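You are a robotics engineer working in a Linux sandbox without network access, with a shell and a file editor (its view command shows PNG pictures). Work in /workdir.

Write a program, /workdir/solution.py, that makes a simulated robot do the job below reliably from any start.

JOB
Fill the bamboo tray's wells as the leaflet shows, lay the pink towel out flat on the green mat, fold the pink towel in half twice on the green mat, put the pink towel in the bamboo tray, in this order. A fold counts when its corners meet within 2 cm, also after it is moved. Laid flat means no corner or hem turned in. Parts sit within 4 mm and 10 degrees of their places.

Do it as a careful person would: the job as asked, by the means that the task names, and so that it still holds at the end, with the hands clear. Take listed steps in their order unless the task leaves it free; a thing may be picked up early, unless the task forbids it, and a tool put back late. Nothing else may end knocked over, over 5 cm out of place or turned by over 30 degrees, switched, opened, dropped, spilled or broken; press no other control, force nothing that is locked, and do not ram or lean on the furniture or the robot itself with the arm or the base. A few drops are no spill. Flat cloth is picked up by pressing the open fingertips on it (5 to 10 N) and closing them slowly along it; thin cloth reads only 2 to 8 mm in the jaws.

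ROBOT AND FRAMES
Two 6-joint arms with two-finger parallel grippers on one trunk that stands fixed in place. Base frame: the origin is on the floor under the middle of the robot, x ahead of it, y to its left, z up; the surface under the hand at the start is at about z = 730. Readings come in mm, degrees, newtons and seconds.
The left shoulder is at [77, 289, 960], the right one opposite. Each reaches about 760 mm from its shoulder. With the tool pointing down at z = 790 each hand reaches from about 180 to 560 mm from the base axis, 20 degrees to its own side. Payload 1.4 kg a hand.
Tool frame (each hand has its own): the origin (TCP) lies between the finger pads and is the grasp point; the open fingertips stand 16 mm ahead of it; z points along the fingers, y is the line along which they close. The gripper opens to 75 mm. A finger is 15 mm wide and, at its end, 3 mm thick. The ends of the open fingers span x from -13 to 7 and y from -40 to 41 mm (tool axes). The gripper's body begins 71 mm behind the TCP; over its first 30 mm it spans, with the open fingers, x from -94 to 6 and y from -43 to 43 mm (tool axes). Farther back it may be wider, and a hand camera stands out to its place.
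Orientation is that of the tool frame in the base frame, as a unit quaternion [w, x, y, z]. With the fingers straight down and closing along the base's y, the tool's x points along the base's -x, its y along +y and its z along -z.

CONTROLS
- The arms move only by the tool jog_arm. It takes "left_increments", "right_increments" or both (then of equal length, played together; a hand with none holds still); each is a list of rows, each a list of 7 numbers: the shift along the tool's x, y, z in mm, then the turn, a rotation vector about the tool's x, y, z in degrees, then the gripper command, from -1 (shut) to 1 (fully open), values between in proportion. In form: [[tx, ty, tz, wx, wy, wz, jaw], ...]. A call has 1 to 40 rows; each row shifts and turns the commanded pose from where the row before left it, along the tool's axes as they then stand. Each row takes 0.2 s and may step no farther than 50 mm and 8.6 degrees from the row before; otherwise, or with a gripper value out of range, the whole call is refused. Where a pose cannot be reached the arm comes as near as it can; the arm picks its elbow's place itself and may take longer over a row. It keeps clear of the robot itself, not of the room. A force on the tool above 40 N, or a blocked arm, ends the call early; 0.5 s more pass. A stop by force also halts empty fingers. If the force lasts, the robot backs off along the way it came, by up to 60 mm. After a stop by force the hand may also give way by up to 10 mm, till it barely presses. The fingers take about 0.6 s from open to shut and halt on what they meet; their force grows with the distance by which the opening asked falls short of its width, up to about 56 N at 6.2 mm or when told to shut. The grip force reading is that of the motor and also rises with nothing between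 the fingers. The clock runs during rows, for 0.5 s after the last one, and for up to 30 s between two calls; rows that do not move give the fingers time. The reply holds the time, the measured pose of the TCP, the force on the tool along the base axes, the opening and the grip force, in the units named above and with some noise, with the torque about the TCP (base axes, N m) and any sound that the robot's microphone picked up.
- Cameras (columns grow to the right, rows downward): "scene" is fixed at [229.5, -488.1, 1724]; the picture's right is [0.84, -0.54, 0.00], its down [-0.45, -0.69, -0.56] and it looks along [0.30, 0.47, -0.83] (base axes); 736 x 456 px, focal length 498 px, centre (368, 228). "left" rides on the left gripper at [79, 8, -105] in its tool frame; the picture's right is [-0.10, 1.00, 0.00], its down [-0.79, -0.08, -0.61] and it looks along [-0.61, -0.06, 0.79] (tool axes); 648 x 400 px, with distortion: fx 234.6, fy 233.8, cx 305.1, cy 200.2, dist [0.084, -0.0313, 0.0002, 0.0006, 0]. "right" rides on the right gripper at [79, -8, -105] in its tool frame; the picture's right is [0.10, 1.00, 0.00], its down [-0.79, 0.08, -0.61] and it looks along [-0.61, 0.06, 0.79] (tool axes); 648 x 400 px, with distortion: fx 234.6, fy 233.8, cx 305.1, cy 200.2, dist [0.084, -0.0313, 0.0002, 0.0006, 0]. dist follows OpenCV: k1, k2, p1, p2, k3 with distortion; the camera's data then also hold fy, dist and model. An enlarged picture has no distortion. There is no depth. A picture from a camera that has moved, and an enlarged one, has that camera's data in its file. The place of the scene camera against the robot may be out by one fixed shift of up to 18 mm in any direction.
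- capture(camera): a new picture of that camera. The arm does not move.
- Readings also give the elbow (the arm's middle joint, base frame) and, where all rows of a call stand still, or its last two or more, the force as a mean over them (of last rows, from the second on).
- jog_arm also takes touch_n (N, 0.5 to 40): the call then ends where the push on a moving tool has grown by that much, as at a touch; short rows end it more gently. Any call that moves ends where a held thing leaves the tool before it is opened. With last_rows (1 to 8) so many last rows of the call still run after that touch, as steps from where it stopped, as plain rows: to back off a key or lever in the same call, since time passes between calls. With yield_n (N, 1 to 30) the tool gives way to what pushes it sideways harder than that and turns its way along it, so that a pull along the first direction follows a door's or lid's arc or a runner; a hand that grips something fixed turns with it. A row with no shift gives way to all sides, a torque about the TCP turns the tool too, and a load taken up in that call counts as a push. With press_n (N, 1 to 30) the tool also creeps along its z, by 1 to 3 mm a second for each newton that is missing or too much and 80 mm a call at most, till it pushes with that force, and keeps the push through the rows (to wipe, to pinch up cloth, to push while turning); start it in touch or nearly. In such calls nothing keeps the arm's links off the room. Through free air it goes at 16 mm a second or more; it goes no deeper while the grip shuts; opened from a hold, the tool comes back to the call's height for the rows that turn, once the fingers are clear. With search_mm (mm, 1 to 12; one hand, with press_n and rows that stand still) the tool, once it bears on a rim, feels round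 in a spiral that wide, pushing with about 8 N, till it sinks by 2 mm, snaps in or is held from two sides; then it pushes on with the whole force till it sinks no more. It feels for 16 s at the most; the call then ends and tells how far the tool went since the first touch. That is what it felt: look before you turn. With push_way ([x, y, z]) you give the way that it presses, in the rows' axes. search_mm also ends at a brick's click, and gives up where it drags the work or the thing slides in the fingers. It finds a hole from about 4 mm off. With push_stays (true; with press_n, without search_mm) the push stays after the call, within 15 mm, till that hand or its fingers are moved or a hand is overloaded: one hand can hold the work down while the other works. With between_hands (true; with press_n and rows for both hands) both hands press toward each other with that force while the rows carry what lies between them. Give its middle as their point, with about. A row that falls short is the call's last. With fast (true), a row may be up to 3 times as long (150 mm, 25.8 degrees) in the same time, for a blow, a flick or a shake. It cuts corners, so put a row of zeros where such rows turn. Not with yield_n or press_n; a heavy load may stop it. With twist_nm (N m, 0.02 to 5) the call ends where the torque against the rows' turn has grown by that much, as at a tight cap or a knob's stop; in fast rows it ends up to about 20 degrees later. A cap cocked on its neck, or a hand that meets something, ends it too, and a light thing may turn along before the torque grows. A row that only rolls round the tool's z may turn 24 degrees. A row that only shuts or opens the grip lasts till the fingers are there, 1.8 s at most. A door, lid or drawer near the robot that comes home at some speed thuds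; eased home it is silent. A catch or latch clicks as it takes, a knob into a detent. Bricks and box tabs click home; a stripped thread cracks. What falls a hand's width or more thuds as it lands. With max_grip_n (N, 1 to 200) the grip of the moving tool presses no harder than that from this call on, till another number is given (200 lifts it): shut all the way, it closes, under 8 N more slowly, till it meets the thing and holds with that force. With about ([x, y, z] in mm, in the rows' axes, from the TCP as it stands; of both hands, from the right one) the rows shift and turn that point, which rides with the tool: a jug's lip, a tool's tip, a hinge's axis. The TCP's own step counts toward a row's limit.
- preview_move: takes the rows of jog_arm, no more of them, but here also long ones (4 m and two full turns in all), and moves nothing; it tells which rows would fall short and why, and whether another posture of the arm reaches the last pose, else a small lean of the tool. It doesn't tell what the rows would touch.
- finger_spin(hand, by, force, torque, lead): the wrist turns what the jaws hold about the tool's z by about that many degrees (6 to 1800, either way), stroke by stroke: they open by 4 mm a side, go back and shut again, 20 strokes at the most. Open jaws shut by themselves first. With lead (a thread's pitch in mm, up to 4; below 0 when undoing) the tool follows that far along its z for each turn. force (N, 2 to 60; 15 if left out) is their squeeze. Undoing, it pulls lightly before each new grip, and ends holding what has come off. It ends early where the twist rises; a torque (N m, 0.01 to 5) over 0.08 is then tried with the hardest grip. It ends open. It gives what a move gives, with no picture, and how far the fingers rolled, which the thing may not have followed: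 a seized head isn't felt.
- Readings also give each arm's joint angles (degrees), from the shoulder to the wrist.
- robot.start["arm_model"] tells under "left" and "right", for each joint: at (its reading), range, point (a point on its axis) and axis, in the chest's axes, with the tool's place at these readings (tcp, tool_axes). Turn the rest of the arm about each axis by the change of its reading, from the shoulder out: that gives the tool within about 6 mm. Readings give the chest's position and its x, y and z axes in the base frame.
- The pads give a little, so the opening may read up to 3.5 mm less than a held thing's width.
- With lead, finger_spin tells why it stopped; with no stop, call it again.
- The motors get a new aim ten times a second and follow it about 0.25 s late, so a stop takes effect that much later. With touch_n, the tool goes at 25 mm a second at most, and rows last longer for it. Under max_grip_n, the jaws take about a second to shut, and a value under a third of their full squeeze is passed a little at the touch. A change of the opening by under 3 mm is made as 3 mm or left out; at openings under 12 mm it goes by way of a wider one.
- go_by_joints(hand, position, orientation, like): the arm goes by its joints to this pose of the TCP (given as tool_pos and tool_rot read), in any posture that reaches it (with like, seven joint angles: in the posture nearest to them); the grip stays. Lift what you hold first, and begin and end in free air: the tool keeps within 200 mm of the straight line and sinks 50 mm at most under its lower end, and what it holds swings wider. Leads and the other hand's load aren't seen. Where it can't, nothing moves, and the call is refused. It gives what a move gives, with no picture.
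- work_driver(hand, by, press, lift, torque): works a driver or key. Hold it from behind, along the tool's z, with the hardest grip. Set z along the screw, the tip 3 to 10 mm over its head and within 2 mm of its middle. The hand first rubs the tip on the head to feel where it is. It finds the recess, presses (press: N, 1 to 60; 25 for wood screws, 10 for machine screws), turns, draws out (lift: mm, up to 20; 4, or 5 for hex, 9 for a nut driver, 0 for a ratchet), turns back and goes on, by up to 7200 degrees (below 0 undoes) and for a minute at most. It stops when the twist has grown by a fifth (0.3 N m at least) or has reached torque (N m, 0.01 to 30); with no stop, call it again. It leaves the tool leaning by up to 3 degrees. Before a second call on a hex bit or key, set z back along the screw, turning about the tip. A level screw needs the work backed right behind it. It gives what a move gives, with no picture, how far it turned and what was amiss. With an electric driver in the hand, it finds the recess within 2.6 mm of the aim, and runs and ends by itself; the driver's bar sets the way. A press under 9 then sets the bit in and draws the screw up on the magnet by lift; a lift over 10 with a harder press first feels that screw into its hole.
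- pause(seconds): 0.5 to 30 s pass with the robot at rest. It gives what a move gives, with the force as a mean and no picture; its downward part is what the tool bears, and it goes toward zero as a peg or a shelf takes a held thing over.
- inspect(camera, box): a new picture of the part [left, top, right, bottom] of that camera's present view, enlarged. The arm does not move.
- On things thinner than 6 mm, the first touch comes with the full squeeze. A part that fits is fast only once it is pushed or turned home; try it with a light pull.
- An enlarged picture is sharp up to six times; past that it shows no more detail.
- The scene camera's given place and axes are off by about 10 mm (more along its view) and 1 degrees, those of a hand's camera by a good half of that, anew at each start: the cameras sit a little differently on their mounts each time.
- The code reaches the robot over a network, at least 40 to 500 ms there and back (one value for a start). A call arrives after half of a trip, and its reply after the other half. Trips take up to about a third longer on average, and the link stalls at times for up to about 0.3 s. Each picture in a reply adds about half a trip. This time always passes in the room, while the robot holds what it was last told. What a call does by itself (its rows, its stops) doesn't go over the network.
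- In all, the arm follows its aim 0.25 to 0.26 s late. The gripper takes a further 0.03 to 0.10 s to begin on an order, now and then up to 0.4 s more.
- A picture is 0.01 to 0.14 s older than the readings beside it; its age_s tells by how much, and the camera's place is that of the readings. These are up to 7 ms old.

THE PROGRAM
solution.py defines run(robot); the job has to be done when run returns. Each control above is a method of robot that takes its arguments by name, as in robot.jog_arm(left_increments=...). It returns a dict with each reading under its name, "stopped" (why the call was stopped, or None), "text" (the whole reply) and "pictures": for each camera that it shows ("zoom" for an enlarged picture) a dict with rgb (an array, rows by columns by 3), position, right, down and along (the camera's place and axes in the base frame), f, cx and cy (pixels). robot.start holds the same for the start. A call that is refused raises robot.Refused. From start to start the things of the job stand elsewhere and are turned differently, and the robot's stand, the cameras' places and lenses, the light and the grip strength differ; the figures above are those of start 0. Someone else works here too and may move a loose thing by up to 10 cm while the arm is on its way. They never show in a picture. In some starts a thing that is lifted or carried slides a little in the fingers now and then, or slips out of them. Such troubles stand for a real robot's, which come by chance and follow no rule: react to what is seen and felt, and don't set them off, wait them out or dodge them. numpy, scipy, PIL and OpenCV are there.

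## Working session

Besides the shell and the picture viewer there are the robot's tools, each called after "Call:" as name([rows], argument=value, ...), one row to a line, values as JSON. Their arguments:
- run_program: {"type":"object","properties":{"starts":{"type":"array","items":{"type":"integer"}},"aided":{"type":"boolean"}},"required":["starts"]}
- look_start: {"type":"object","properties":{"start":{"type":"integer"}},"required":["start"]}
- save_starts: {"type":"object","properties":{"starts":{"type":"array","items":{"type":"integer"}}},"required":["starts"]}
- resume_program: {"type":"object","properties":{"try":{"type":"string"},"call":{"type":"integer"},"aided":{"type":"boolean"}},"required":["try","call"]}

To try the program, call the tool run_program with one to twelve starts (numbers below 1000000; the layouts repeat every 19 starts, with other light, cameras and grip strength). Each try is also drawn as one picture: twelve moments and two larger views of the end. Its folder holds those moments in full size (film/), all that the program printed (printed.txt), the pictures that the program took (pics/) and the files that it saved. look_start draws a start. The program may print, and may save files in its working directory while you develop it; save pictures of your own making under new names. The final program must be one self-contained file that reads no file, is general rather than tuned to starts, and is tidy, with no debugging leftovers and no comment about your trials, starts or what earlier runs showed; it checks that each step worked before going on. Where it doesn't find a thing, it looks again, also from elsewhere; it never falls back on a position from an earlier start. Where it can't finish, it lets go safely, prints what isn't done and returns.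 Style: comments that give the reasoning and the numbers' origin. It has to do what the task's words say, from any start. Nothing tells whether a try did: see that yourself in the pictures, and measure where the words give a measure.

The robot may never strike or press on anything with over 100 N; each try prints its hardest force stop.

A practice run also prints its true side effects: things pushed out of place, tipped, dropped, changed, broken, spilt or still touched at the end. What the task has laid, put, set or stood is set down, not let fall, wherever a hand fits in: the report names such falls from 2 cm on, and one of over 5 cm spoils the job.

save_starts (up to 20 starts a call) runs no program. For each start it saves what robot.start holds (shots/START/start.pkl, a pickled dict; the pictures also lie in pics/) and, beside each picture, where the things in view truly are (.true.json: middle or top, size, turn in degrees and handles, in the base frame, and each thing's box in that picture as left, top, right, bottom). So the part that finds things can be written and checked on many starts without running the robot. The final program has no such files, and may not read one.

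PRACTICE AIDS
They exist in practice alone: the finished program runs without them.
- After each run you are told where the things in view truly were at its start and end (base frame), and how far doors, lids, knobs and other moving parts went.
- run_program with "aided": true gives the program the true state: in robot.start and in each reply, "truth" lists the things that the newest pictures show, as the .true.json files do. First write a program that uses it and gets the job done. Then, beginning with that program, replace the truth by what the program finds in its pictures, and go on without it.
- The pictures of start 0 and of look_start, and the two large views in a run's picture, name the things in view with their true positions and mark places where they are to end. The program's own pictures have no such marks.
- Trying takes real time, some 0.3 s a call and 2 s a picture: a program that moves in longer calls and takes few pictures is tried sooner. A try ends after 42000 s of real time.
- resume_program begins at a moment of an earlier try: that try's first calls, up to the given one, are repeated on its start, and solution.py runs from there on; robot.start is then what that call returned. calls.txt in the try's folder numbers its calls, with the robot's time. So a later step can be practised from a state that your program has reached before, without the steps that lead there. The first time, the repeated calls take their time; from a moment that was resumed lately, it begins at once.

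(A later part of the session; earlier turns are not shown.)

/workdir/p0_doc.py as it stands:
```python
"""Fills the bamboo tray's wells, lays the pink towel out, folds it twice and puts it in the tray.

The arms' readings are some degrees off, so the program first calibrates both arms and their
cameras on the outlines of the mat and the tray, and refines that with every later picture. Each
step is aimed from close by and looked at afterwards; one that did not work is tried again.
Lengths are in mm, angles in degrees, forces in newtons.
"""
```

```bash
cd /workdir && wc -l p*.py build.py && cat build.py && cat p9_run.py
```

```text
     7 p0_doc.py
   144 p1_base.py
   492 p2_see.py
   402 p3_move.py
   515 p4_parts.py
   268 p5_towel.py
   709 p6_cloth.py
    28 p9_run.py
    14 ps.py
    18 build.py
  2597 total
import sys,glob,re
mode=sys.argv[1] if len(sys.argv)>1 else 'dev'
parts=sorted(glob.glob('p[1-8]_*.py'))
body=''.join(open(p).read() for p in parts)
if mode=='final':
    src=open('p0_doc.py').read()+body+open('p9_run.py').read()
    src=''.join(l for l in src.splitlines(True) if not l.rstrip().endswith('# DEV'))
else:
    src=open('devhead.py').read()+body+open('exphead.py').read()+open('p9_run.py' if mode=='dev' else mode).read()
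    src+='''
_run=run
def run(robot):
    try: _run(robot)
    except Exception as e: note(_tb.format_exc()); print('EXC',repr(e)[:200])
    finally: finish()
'''
open('solution.py','w').write(src); compile(src,'solution.py','exec')
open('lib.py','w').write('def note(*a):\n    if VERBOSE[0]: print(*a)\nVERBOSE=[0]\ndef keep(*a,**k): pass\n'+body)


# ---------------------------------------------------------------------------------------------
# The job
# ---------------------------------------------------------------------------------------------

def run(robot):
    rig = Rig(robot)
    rig = make_rig(robot)  # DEV
    left_to_do = "the wells are not all filled, and the towel is not folded and in the tray"
    try:
        pictures = survey(rig)
        heap = Cloth(pictures, rig.calibration.mat, MAT_Z + LAYER)
        fill_wells(rig)
        left_to_do = "the towel is not folded and in the tray"
        rig.standing = [(0, WELL_V, 100, 20)]
        apart = fold_towel(rig, heap.outline[::15] if heap.area
                           else circle(at_height(heap.mat, MAT_Z), 200, 12)[:, 0])
        print("The job is done." if apart <= 20 else
              f"Not done: the towel is in the tray, but its corners are {apart:.0f} mm apart.")
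    except (Trouble, robot.Refused) as trouble:
        note(_tb.format_exc())  # DEV
        print(f"Not done: {left_to_do} ({trouble}).")
    try:
        release(rig)
        rig.travel({hand: rest_pose(hand) for hand in HANDS}, {hand: FULL_OPENING for hand in HANDS})
    except (Trouble, robot.Refused) as trouble:
        print(f"The hands could not be brought to rest ({trouble}).")
```

```bash
cd /workdir && sed -n 1,420p p6_cloth.py
```

```text
# ---------------------------------------------------------------------------------------------
# Handling cloth. Places here are those of the point between the fingertips.
# ---------------------------------------------------------------------------------------------

TIP = vec(-3, 0, TIP_AHEAD)  # the middle of the fingers' ends, in tool axes
LEANS = sorted(np.arange(-40, 76, 2.5), key=abs)
HOVER = 100.0  # over the mat, and so over the parts in their wells


def tip_pose(point, axes):
    return point - axes @ TIP, axes


def tip_of(rig, hand):
    place, axes = rig.pose(hand)
    return place + axes @ TIP


def within_reach(rig, hand, point, axes):
    """The pose with the fingertips at the point, leaned away from the shoulder or toward it, and
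    if need be turned, no more than the arm needs. As a last resort it stops short of the point."""
    easy = ARM_BASE[hand] + 380 * unit(at_height(point - ARM_BASE[hand], 0))  # mid-way in its reach
    for short in (0, 12, 25, 50):
        tight, place = [], point + short * unit(at_height(easy - point, 0))
        for swing, angle in itertools.product((0, -15, 15, -30, 30), LEANS):
            pose = tip_pose(place, leaning(turn(Z * swing) @ axes, point - ARM_BASE[hand], angle))
            room = rig.room(hand, *pose)
            if room > 1:
                return pose
            if room > -3:  # the joints' limits and the margins allow for that much
                tight.append((room - (abs(angle) + abs(swing)) / 25, pose))
        if tight:
            return max(tight, key=lambda option: option[0])[1]
        note("unreachable", hand, point, short)  # DEV
    raise Trouble(f"the towel's way is out of the {hand} arm's reach")


def carry(rig, paths, speed, **options):
    """Leads fingertips through (point, axes) waypoints. Cloth does not mind how the hand leans,
    so the axes give way wherever the arm could not follow otherwise."""
    keys = {hand: [(tip_of(rig, hand), rig.pose(hand)[1]), *path] for hand, path in paths.items()}
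    legs = np.max([[length(b[0] - a[0]) for a, b in zip(path, path[1:])]
                   for path in keys.values()], 0)
    poses = {hand: [within_reach(rig, hand, a + part * (b - a),
                                 a_axes @ turn(part * turn_vector(a_axes.T @ b_axes)))
                    for (a, a_axes), (b, b_axes), leg in zip(path, path[1:], legs)
                    for part in np.linspace(0, 1, 2 + int(leg / 50))[1:]]
             for hand, path in keys.items()}
    return rig.move(poses, speed, **options)


def holds_cloth(rig, *hands):
    """Empty jaws read 0 mm; a single hem in them reads 2 mm."""
    return all(1 < rig.width[hand] < 20 for hand in hands)


def bring(rig, paths, speed, **options):
    """carry() for hands that hold the towel. True if they arrived and still hold it."""
    return carry(rig, paths, speed, **options) and holds_cloth(rig, *paths)


def raise_cloth(rig, hands, height):
    """Lifts what has just been pinched. Pressing leaves the command a degree or two off the hand,
    which would throw a long call off by a centimetre; this short one brings the two together."""
    return bring(rig, {hand: [(at_height(tip_of(rig, hand), MAT_Z + height), rig.pose(hand)[1])]
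                       for hand in hands}, 70)


def let_go(rig, hands, opening=44):
    """Opens slowly and draws the fingers out along their length, so that the pinched ridge can
    unroll behind them; then rises clear."""
    rig.grip({hand: np.linspace(0, opening, 4)[1:].clip(min(rig.width[hand], opening)) for hand in hands})
    back = {hand: tip_of(rig, hand) - 45 * rig.pose(hand)[1][:, 2] + 15 * Z for hand in hands}
    carry(rig, {hand: [(back[hand], rig.pose(hand)[1])] for hand in hands}, 60)
    carry(rig, {hand: [(back[hand] + 75 * Z, rig.pose(hand)[1])] for hand in hands}, 150)


def tray_gap(rig, points):
    """The least distance of the points from the tray, in plan."""
    return length(np.maximum(abs(from_base(rig.calibration.tray, points)[:, :2]) - TRAY_HALF, 0)).min()


def clear_of_rim(rig, point, axes, opening):
    """Whether fingers that close on the mat at this point stay 8 mm off the tray's rim and rack,
    be it outside or inside. Under the towel, the rim would be gripped along with it."""
    pose = tip_pose(at_height(point, MAT_Z + 3), axes)
    fingers = np.vstack([finger_points(pose, width) for width in (0, opening)])
    fingers = fingers[fingers[:, 2] < RACK_Z + 4]
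    u, v, _ = from_base(rig.calibration.tray, fingers).T
    return tray_gap(rig, fingers) > 8 or max(abs(u).max() - TRAY_HALF[0], -v.min() - TRAY_HALF[1],
                                             v.max() - RACK_FROM_V) < -16


Pinch = collections.namedtuple("Pinch", "cost hand point axes")


def plan_pinch(rig, hand, point, heading, leeway=0, pitch=0, lean=0 * Z):
    """The tool axes nearest to this heading and pitch with which the hand can pinch at the point;
    the cost is how many degrees off they are, and infinite if there are none. Both fingertips
    must bear, so the hand is only rolled by what `lean` (degrees along a way) asks for."""
    options = [(abs(swing) * 0.6 + abs(tilt - pitch), swing, tilt)
               for swing in range(-leeway, leeway + 1, 10) for tilt in range(-30, 41, 5)]
    for cost, swing, tilt in sorted(options):
        axes = leaning(attitude(heading + swing, tilt), lean, length(lean))
        if (all(rig.room(hand, *tip_pose(at_height(point, MAT_Z + up), axes)) > 1 for up in (3, HOVER))
                and clear_of_rim(rig, point, axes, 54)):
            return Pinch(cost, hand, at_height(point, MAT_Z), axes)
    return Pinch(math.inf, hand, point, None)


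def pinch(rig, cloth, plan, opening, force, radius, aim=lambda picture, point: (point, 0)):
    """Looks from close by whether the towel still lies as it did within `radius` of the planned
    point, presses the open fingertips on it and closes them slowly along it. `aim` may take a
    better point, and a turn of the hand, from that picture. True if the jaws then hold cloth."""
    _, hand, point, axes = plan
    rig.travel({hand: tip_pose(point + HOVER * Z, axes)}, {hand: FULL_OPENING}, rest=2)
    picture = rig.look(hand)
    shift = cloth.shift_seen(picture, point, radius)
    if shift is None:
        return False
    point, swing = aim(picture, point + shift)
    if rig.room(hand, *tip_pose(point + 5 * Z, turn(Z * swing) @ axes)) > -1:
        axes = turn(Z * swing) @ axes
    if not clear_of_rim(rig, point, axes, opening):
        note("RIM")  # DEV
        return False
    # A finger's end reaches 10 mm to either side of its middle, so pitch makes one edge lower.
    above = tip_pose(point + (18 + 10 * abs(axes[2, 0]) + opening / 2 * abs(axes[2, 1])) * Z, axes)
    rig.move({hand: [above]}, 120, {hand: opening})
    rig.settle({hand: above}, within=1.5, tries=2)
    dev_pinch(rig, hand, "above", point)  # DEV
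    for _ in range(4):  # friction can slow the creep, so it goes on till the hand sinks no more
        before = tip_of(rig, hand)[2]
        press_down(rig, hand, force, [opening] * 8)
        if tip_of(rig, hand)[2] > before - 1.5 or tip_of(rig, hand)[2] < MAT_Z + 2:
            break
    dev_pinch(rig, hand, "pressed", point)  # DEV
    # The ridge collapsing between the fingers can pass for a thing lost, which ends the call.
    openings = np.linspace(opening, 0, 9)[1:]
    while len(openings) and not press_down(rig, hand, force, openings):
        openings = openings[1:][openings[1:] < rig.width[hand] - 2]
    dev_pinch(rig, hand, "shut", point)  # DEV
    return holds_cloth(rig, hand)


def release(rig):
    """Ends a move that has not gone as planned: whatever is still held is lowered to the mat, and
    the hands let go and rise clear. The place for that is within reach, clear of the tray, and so
    far from the mat's near edge that the towel cannot slide off the table there."""
    def awkward(hand, spot):
        return (max(0, 70 - tray_gap(rig, [spot])) + max(0, length((spot - ARM_BASE[hand])[:2]) - 540)
                + max(0, 270 - spot[0], 130 - MAT_HALF[0] - from_base(rig.calibration.mat, spot)[0]))

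    def way_down(hand):
        here = tip_of(rig, hand)
        spots = [at_height(here + vec(x, y, 0), MAT_Z + 40) for x in range(-250, 201, 25) for y in range(-100, 401, 25)]
        spot = min(spots, key=lambda spot: length(spot - here) + 10 * awkward(hand, spot))
        return [(point, attitude(bearing(-rig.pose(hand)[1][:, 0]))) for point in (at_height(spot, here[2]), spot)]

    holding = [hand for hand in HANDS if holds_cloth(rig, hand)]
    if any(tip_of(rig, hand)[2] > MAT_Z + 45 for hand in holding):
        carry(rig, {hand: way_down(hand) for hand in holding}, 100)
    low = [hand for hand in HANDS if rig.width[hand] < 20 or tip_of(rig, hand)[2] < MAT_Z + 80]
    if low:
        let_go(rig, low)


# ---------------------------------------------------------------------------------------------
# Laying the towel out. The work frame has its origin under the middle of the flat towel's near
# hem, and the mat's axes.
# ---------------------------------------------------------------------------------------------

def footprint(work):
    return to_base(work, [(u, v, MAT_Z) for u in np.linspace(0, TOWEL_SHORT, 7)
                          for v in np.linspace(-TOWEL_LONG / 2, TOWEL_LONG / 2, 7)])


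def work_frame(rig):
    """The near hem lies 25 mm inside the mat, and no nearer than x = 258, where a hand's camera
    would meet the robot's beam. With the middle at y = 145 the left hand reaches the towel's right
    end to fold it and the right hand its middle to take it away; the tray may force it leftward."""
    mat = rig.calibration.mat
    u, v, _ = from_base(mat, (258, 145, 0))
    for v in np.arange(min(v, MAT_HALF[1] - 235), MAT_HALF[1] - 225, 5):
        work = to_base(mat, (max(u, 25 - MAT_HALF[0]), v, 0)) + mat[2] * Z
        if tray_gap(rig, footprint(work)) > 45:
            break
    return work


def plan_tip(rig, hand, tip, outward):
    """A heap's tip is pinched across its bisector, with the hand facing `outward` or the heap; in
    the latter case it is pitched forward, to keep the fingers' sloping backs off the heap."""
    return plan_pinch(rig, hand, tip.point + 22 * tip.inward,
                      bearing(tip.inward) + 180 * outward, 80, 0 if outward else 20)


def pinch_tip(rig, cloth, tip, plan, openings):
    """A tip that slips from between the fingers is tried again with a wider bite, farther in."""
    return any(pinch(rig, cloth, plan._replace(point=plan.point + max(0, opening / 2 - 20) * tip.inward),
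                     opening, 8, 60) for opening in openings)


def plan_hem_end(rig, hand, cloth, tip, way, outward, insets):
    """The end of a hem that runs that way from the tip is pinched with the jaws closing along the
    hem; squeezed on the bias, the weave would shear instead of rising. Gives the pinch and which of
    the `insets` from the corner it has: the first, unless the tray or the leaflet is in the way."""
    way = max([unit(way), *tip.sides], key=lambda side: side @ unit(way) + 0.06 * (side @ unit(way) < 0.9999))
    inside, options = np.cross(way, Z) * SIDE[hand] * (1 if outward else -1), []
    for inset in insets:
        near = cloth.outline[length(cloth.outline - tip.point) < inset + 43] - tip.point
        a = (near @ way).min() + inset
        b = min((near @ inside)[abs(near @ way - a) < 15], default=0)
        # Pitched forward, a fingertip bears on its rear edge, 10 mm behind its middle.
        plan = plan_pinch(rig, hand, tip.point + a * way + (b + (8 if outward else 18)) * inside,
                          bearing(inside) + 180 * outward, 30, 15)
        options.append((plan._replace(cost=plan.cost + inset - insets[0]), inset))
    return min(options, key=lambda option: option[0].cost)


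def tow_goal(rig, hand, start, work, side, inset=40):
    """Where a corner is towed to: along the near hem's place to the left (side 1) or the right,
    by 340 mm if the mat, the tray and the arm's reach allow."""
    goals = to_base(work, [(max(inset, 293 - work[0]), side * v, MAT_Z) for v in range(100, 340, 10)])
    for goal, farther in zip(goals, goals[1:]):
        if (length(goal - start) > 340 or tray_gap(rig, [farther]) < 70
                or abs(from_base(rig.calibration.mat, farther)[1]) > MAT_HALF[1] - 30
                or length((farther - ARM_BASE[hand])[:2]) > 500):
            break
    return goal


def tow(rig, hand, goal, work):
    """Draws a held corner low over the mat and leaves it at the goal. That pulls the heap out and
    straightens the hem from this corner to the next."""
    start, side = tip_of(rig, hand), np.sign(from_base(work, goal)[1])
    axes = attitude(work[2] - side * (90 if side == SIDE[hand] else 35), 15)
    # Bowing toward the robot, the way draws the heap's far end into reach.
    bend = vec(goal[0], (start[1] + goal[1]) / 2, MAT_Z + 70)
    if bring(rig, {hand: [(bend, axes), (goal + 45 * Z - 25 * side * Y, axes), (goal + 12 * Z, axes)]},
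             130, rest=1):
        let_go(rig, [hand], 36)


def hang_and_lay(rig, hand, over, drop, tail, goal, heading):
    """Lifts the towel by way of the point `over` till it hangs free, `drop` mm long, above `tail`,
    and lays it down from there to the goal. Its end grazes the mat at first, and so trails instead
    of curling under."""
    def way(*stages):
        return [(tail + part * (goal - tail) + z * Z, attitude(heading)) for part, z in stages]

    halfway = over, attitude((bearing(-rig.pose(hand)[1][:, 0]) + heading) / 2)
    if (raise_cloth(rig, [hand], 60)
            and bring(rig, {hand: [halfway, *way((0, drop + 40))]}, 150, rest=4)
            and dev_span(rig, "hung")  # DEV
            and bring(rig, {hand: way((0, drop + 5), (0.27, 0.85 * drop), (0.66, 0.41 * drop), (0.9, 50), (1, 16))},
                      130, rest=1)):
        let_go(rig, [hand], 40)


def lay_anew(rig, hand, middle, work):
    """Lays the towel, which one hand has pinched somewhere and which hangs about 365 mm from
    there, down leftward. From the tray it is first lifted clear of the parts. The right hand
    reaches to y = 270."""
    over = at_height(middle, MAT_Z + (200 if tray_gap(rig, [tip_of(rig, hand)]) else 450))
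    tail, goal = to_base(work, [(90, -190, MAT_Z), (90, 175, MAT_Z)] if hand == "left"
                         else [(240, -185, MAT_Z), (50, min(125, 270 - work[1]), MAT_Z)])
    hang_and_lay(rig, hand, over, 365, tail, goal, bearing(goal - tail) - 90)


def spread(rig, work, outward, insets):
    """Lifts the towel by the held ends of a long hem and lays it down with the same face up,
    dragging it a little so that it comes to lie smooth. The hem that is held ends as the far one
    if the hands face `outward`."""
    def way(*stages):
        # The hem is taut at this span: besides the inset, each pair of jaws takes up 8 mm of it.
        return {hand: [(to_base(work, (min(TOWEL_SHORT + 25, limit) - u if outward else u,
                                       SIDE[hand] * (TOWEL_LONG / 2 - 8 - inset), MAT_Z + z)),
                        attitude(work[2], 15, SIDE[hand] * roll)) for u, z, roll in stages]
                for hand, inset in zip(HANDS, insets)}

    # The hanging hem is to touch down 50 mm beyond its place, but 20 mm short of the leaflet.
    limit = TOWEL_SHORT + 50
    if rig.leaflet is not None:
        foot = from_base(work, to_base(rig.leaflet, [(0, v, 0) for v in np.linspace(-1, 1, 29) * LEAFLET_HALF]))
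        limit = min([limit] + [u - 20 for u, v, _ in foot if abs(v) < TOWEL_LONG / 2 + 10])
    far = TOWEL_SHORT + 50 if outward else max(TOWEL_SHORT, limit)
    note("SPREAD", outward, limit, insets)  # DEV
    if (raise_cloth(rig, HANDS, 50)
            and bring(rig, way((170, TOWEL_SHORT + 35, 0), (far, TOWEL_SHORT + 20, 0)), 130, rest=2)
            and dev_span(rig, "hang")  # DEV
            and bring(rig, way((far - 5, 262, 0), (far - 70, 232, 0), (105, 115, 0), (45, 42, 12), (15, 16, 18)),
                      130, rest=1)):
        return let_go(rig, HANDS, 40)
    # If one corner has slipped out up in the air, the other is brought to the middle, off the tray.
    for hand in HANDS:
        if holds_cloth(rig, hand) and not holds_cloth(rig, other(hand)) and tip_of(rig, hand)[2] > MAT_Z + 30:
            note("SLIPPED", other(hand))  # DEV
            rig.grip({other(hand): FULL_OPENING})
            rig.travel({other(hand): rest_pose(other(hand))})
            carry(rig, {hand: [(to_base(work, (130, 0, MAT_Z + 300)), attitude(work[2]))]}, 130)


class Spreader:
    """Works toward a flat towel, a move at a time."""

    def __init__(self, rig):
        self.rig = rig
        self.missed = []  # where pinches have come up empty
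        self.best = 0.0  # the most of the towel's area that has lain open since it last hung
        self.idle = 0  # how many moves in a row have not added to that
        self.outward = None  # the side from which it was last spread
        self.towed = False

    def move(self, cloth, work, doubled):
        """Both hands spread the towel if they can take the ends of a long hem. If they cannot, or
        if that leads nowhere, it is shaken out; a heap is towed, but only once, as more would just
        crumple it. `doubled` tells that the far side is known to be a crease."""
        share = cloth.area / (TOWEL_LONG * TOWEL_SHORT)
        self.idle = 0 if share > self.best + 0.05 else self.idle + 1
        self.best = max(self.best, share)
        if tray_gap(self.rig, [cloth.outline.mean(0)]) == 0:
            self._fetch(cloth, work)
        elif self.idle >= (5 if share > 0.8 else 2) or not self._spread(cloth, work, share > 0.8, doubled):
            self.best, self.outward = 0.0, None
            ways = (self._tow, self._shake) if share < 0.34 and not self.towed else (self._shake, self._tow)
            if not any(way(cloth, work) for way in ways):
                self._fetch(cloth, work)

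    def _doubt(self, *tips):
        return 25 * sum(length(tip.point - point) < 30 for tip in tips for point in self.missed)

    def _spread(self, cloth, work, nearly_flat, doubled):
        rig, hems, options = self.rig, long_hems(cloth), []
        for score, *tips in hems[:4]:
            way = tips[0].point - tips[1].point
            if score > max(-75, hems[0][0] - 70 - 60 * doubled) and length(way) > 320 and abs(bearing(way) - 90) < 70:
                outward = np.cross(way, cloth.outline.mean(0) - tips[1].point)[2] > 0
                # An edge that has just been held in vain had a doubled corner in the jaws, unless it
                # is a crease. Some way from such a corner the layers have parted.
                again = outward == self.outward and not nearly_flat
                plans, insets = zip(*[plan_hem_end(rig, hand, cloth, tip, -SIDE[hand] * way, outward,
                                                   (27, 50, 75, 100)[3 * (again and tip.square < 0.5):])
                                      for hand, tip in zip(HANDS, tips)])
                note("PAIR", score, *[tip.point for tip in tips], outward, [p.cost for p in plans], insets)  # DEV
                cost = sum(plan.cost for plan in plans)
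                # Laid outward, the towel comes to lie flat twice as often. But where a side has
                # brought no gain, it may be a crease and not a hem.
                if cost < 140:
                    options.append((cost / 2 - score + self._doubt(*tips) + (150 if doubled else -20) * outward
                                    + 100 * (self.idle % 2 and outward == self.outward), tips, plans, outward, insets))
        if not options:
            return False
        _, tips, plans, outward, insets = min(options, key=lambda option: option[0])
        rig.travel({"right": rest_pose("right")})
        for tip, plan in zip(tips, plans):
            # The narrowest bite that holds is the likeliest to hold one layer only.
            if not any(pinch(rig, cloth, plan, opening, 8, 70) for opening in (34, 44, 54)):
                self.missed.append(tip.point)
                return True
        self.outward, self.missed = outward, []
        spread(rig, work, outward, insets)
        return True

    def _shake(self, cloth, work):
        """Hung by any point, the towel falls open, and laid down it trails a true corner. Hung by
        that, it often shows a long hem. A corner is sharp and sticks far out. False if the left hand
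        can reach none."""
        rig, middle = self.rig, cloth.outline.mean(0)
        options = [(tip.blunt + self._doubt(tip) - 0.3 * length(tip.point - middle) - 0.1 * tip.point[1]
                    + plan.cost / 2, tip, plan, outward)
                   for tip in cloth.tips() for outward in (False, True)
                   for plan in [plan_tip(rig, "left", tip, outward)]]
        cost, tip, plan, outward = min(options, key=lambda option: option[0], default=[math.inf] * 4)
        if cost == math.inf:
            return False
        # From the mat's left end it is laid to the right, by its diagonal's length if that leaves
        # the corner well clear of the tray.
        left = min(330, MAT_HALF[1] - 30 - from_base(rig.calibration.mat, at_height(work, 0))[1])
        goals = to_base(work, [(45, left - v, MAT_Z) for v in range(470, 300, -10)])
        goal = next((goal for goal in goals if tray_gap(rig, [goal]) > 90), goals[-1])
        tail = to_base(work, (130 + min(100, 2 * length(goal - goals[0])), left, MAT_Z))
        note("SHAKE", plan.point, outward, goal, tail)  # DEV
        rig.travel({"right": rest_pose("right")})
        if pinch_tip(rig, cloth, tip, plan, (32, 40, 56)):
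            self.missed = []
            hang_and_lay(rig, "left", (plan.point + tail) / 2 + 290 * Z, 480, tail, goal, work[2])
        else:
            self.missed.append(tip.point)
        return True

    def _tow(self, cloth, work):
        """A heap is pulled out by a sharp tip on the robot's side, which need not cross the rest.
        The tip should go a long way, and straight away from the heap. False if none is in reach."""
        rig, middle, options = self.rig, cloth.outline.mean(0), []
        # Where the mat lies far off, the tip goes nearer its edge, to keep the heap's far end in reach.
        inset = np.clip(170 - from_base(work, middle)[0], min(40, 340 - work[0]), 120)
        for tip, (hand, side) in itertools.product(cloth.tips(), (("right", -1), ("left", -1), ("left", 1))):
            goal = tow_goal(rig, hand, tip.point, work, side, inset)
            cost = (3 * (tip.blunt + tip.angle) + 10 * (tip.point[0] + self._doubt(tip))
                    + max(0, 340 - length(goal - tip.point))**2 / 300 + 25 * (hand == "left") + 25 * (side > 0)
                    - 70 * unit(goal - tip.point) @ unit(tip.point - middle))
            if not near_other(hand, tip.point):
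                options += [(cost + plan.cost / 2, tip, plan, goal)
                            for plan in (plan_tip(rig, hand, tip, outward) for outward in (False, True))]
        cost, tip, plan, goal = min(options, key=lambda option: option[0], default=[math.inf] * 4)
        if cost == math.inf:
            return False
        note("TOW", plan.hand, plan.point, goal, bearing(-plan.axes[:, 0]))  # DEV
        rig.travel({other(plan.hand): rest_pose(other(plan.hand))})
        if pinch_tip(rig, cloth, tip, plan, (40, 56)) and raise_cloth(rig, [plan.hand], 40):
            self.towed = True
            tow(rig, plan.hand, goal, work)
        else:
            self.missed.append(tip.point)
        return True

    def _fetch(self, cloth, work):
```

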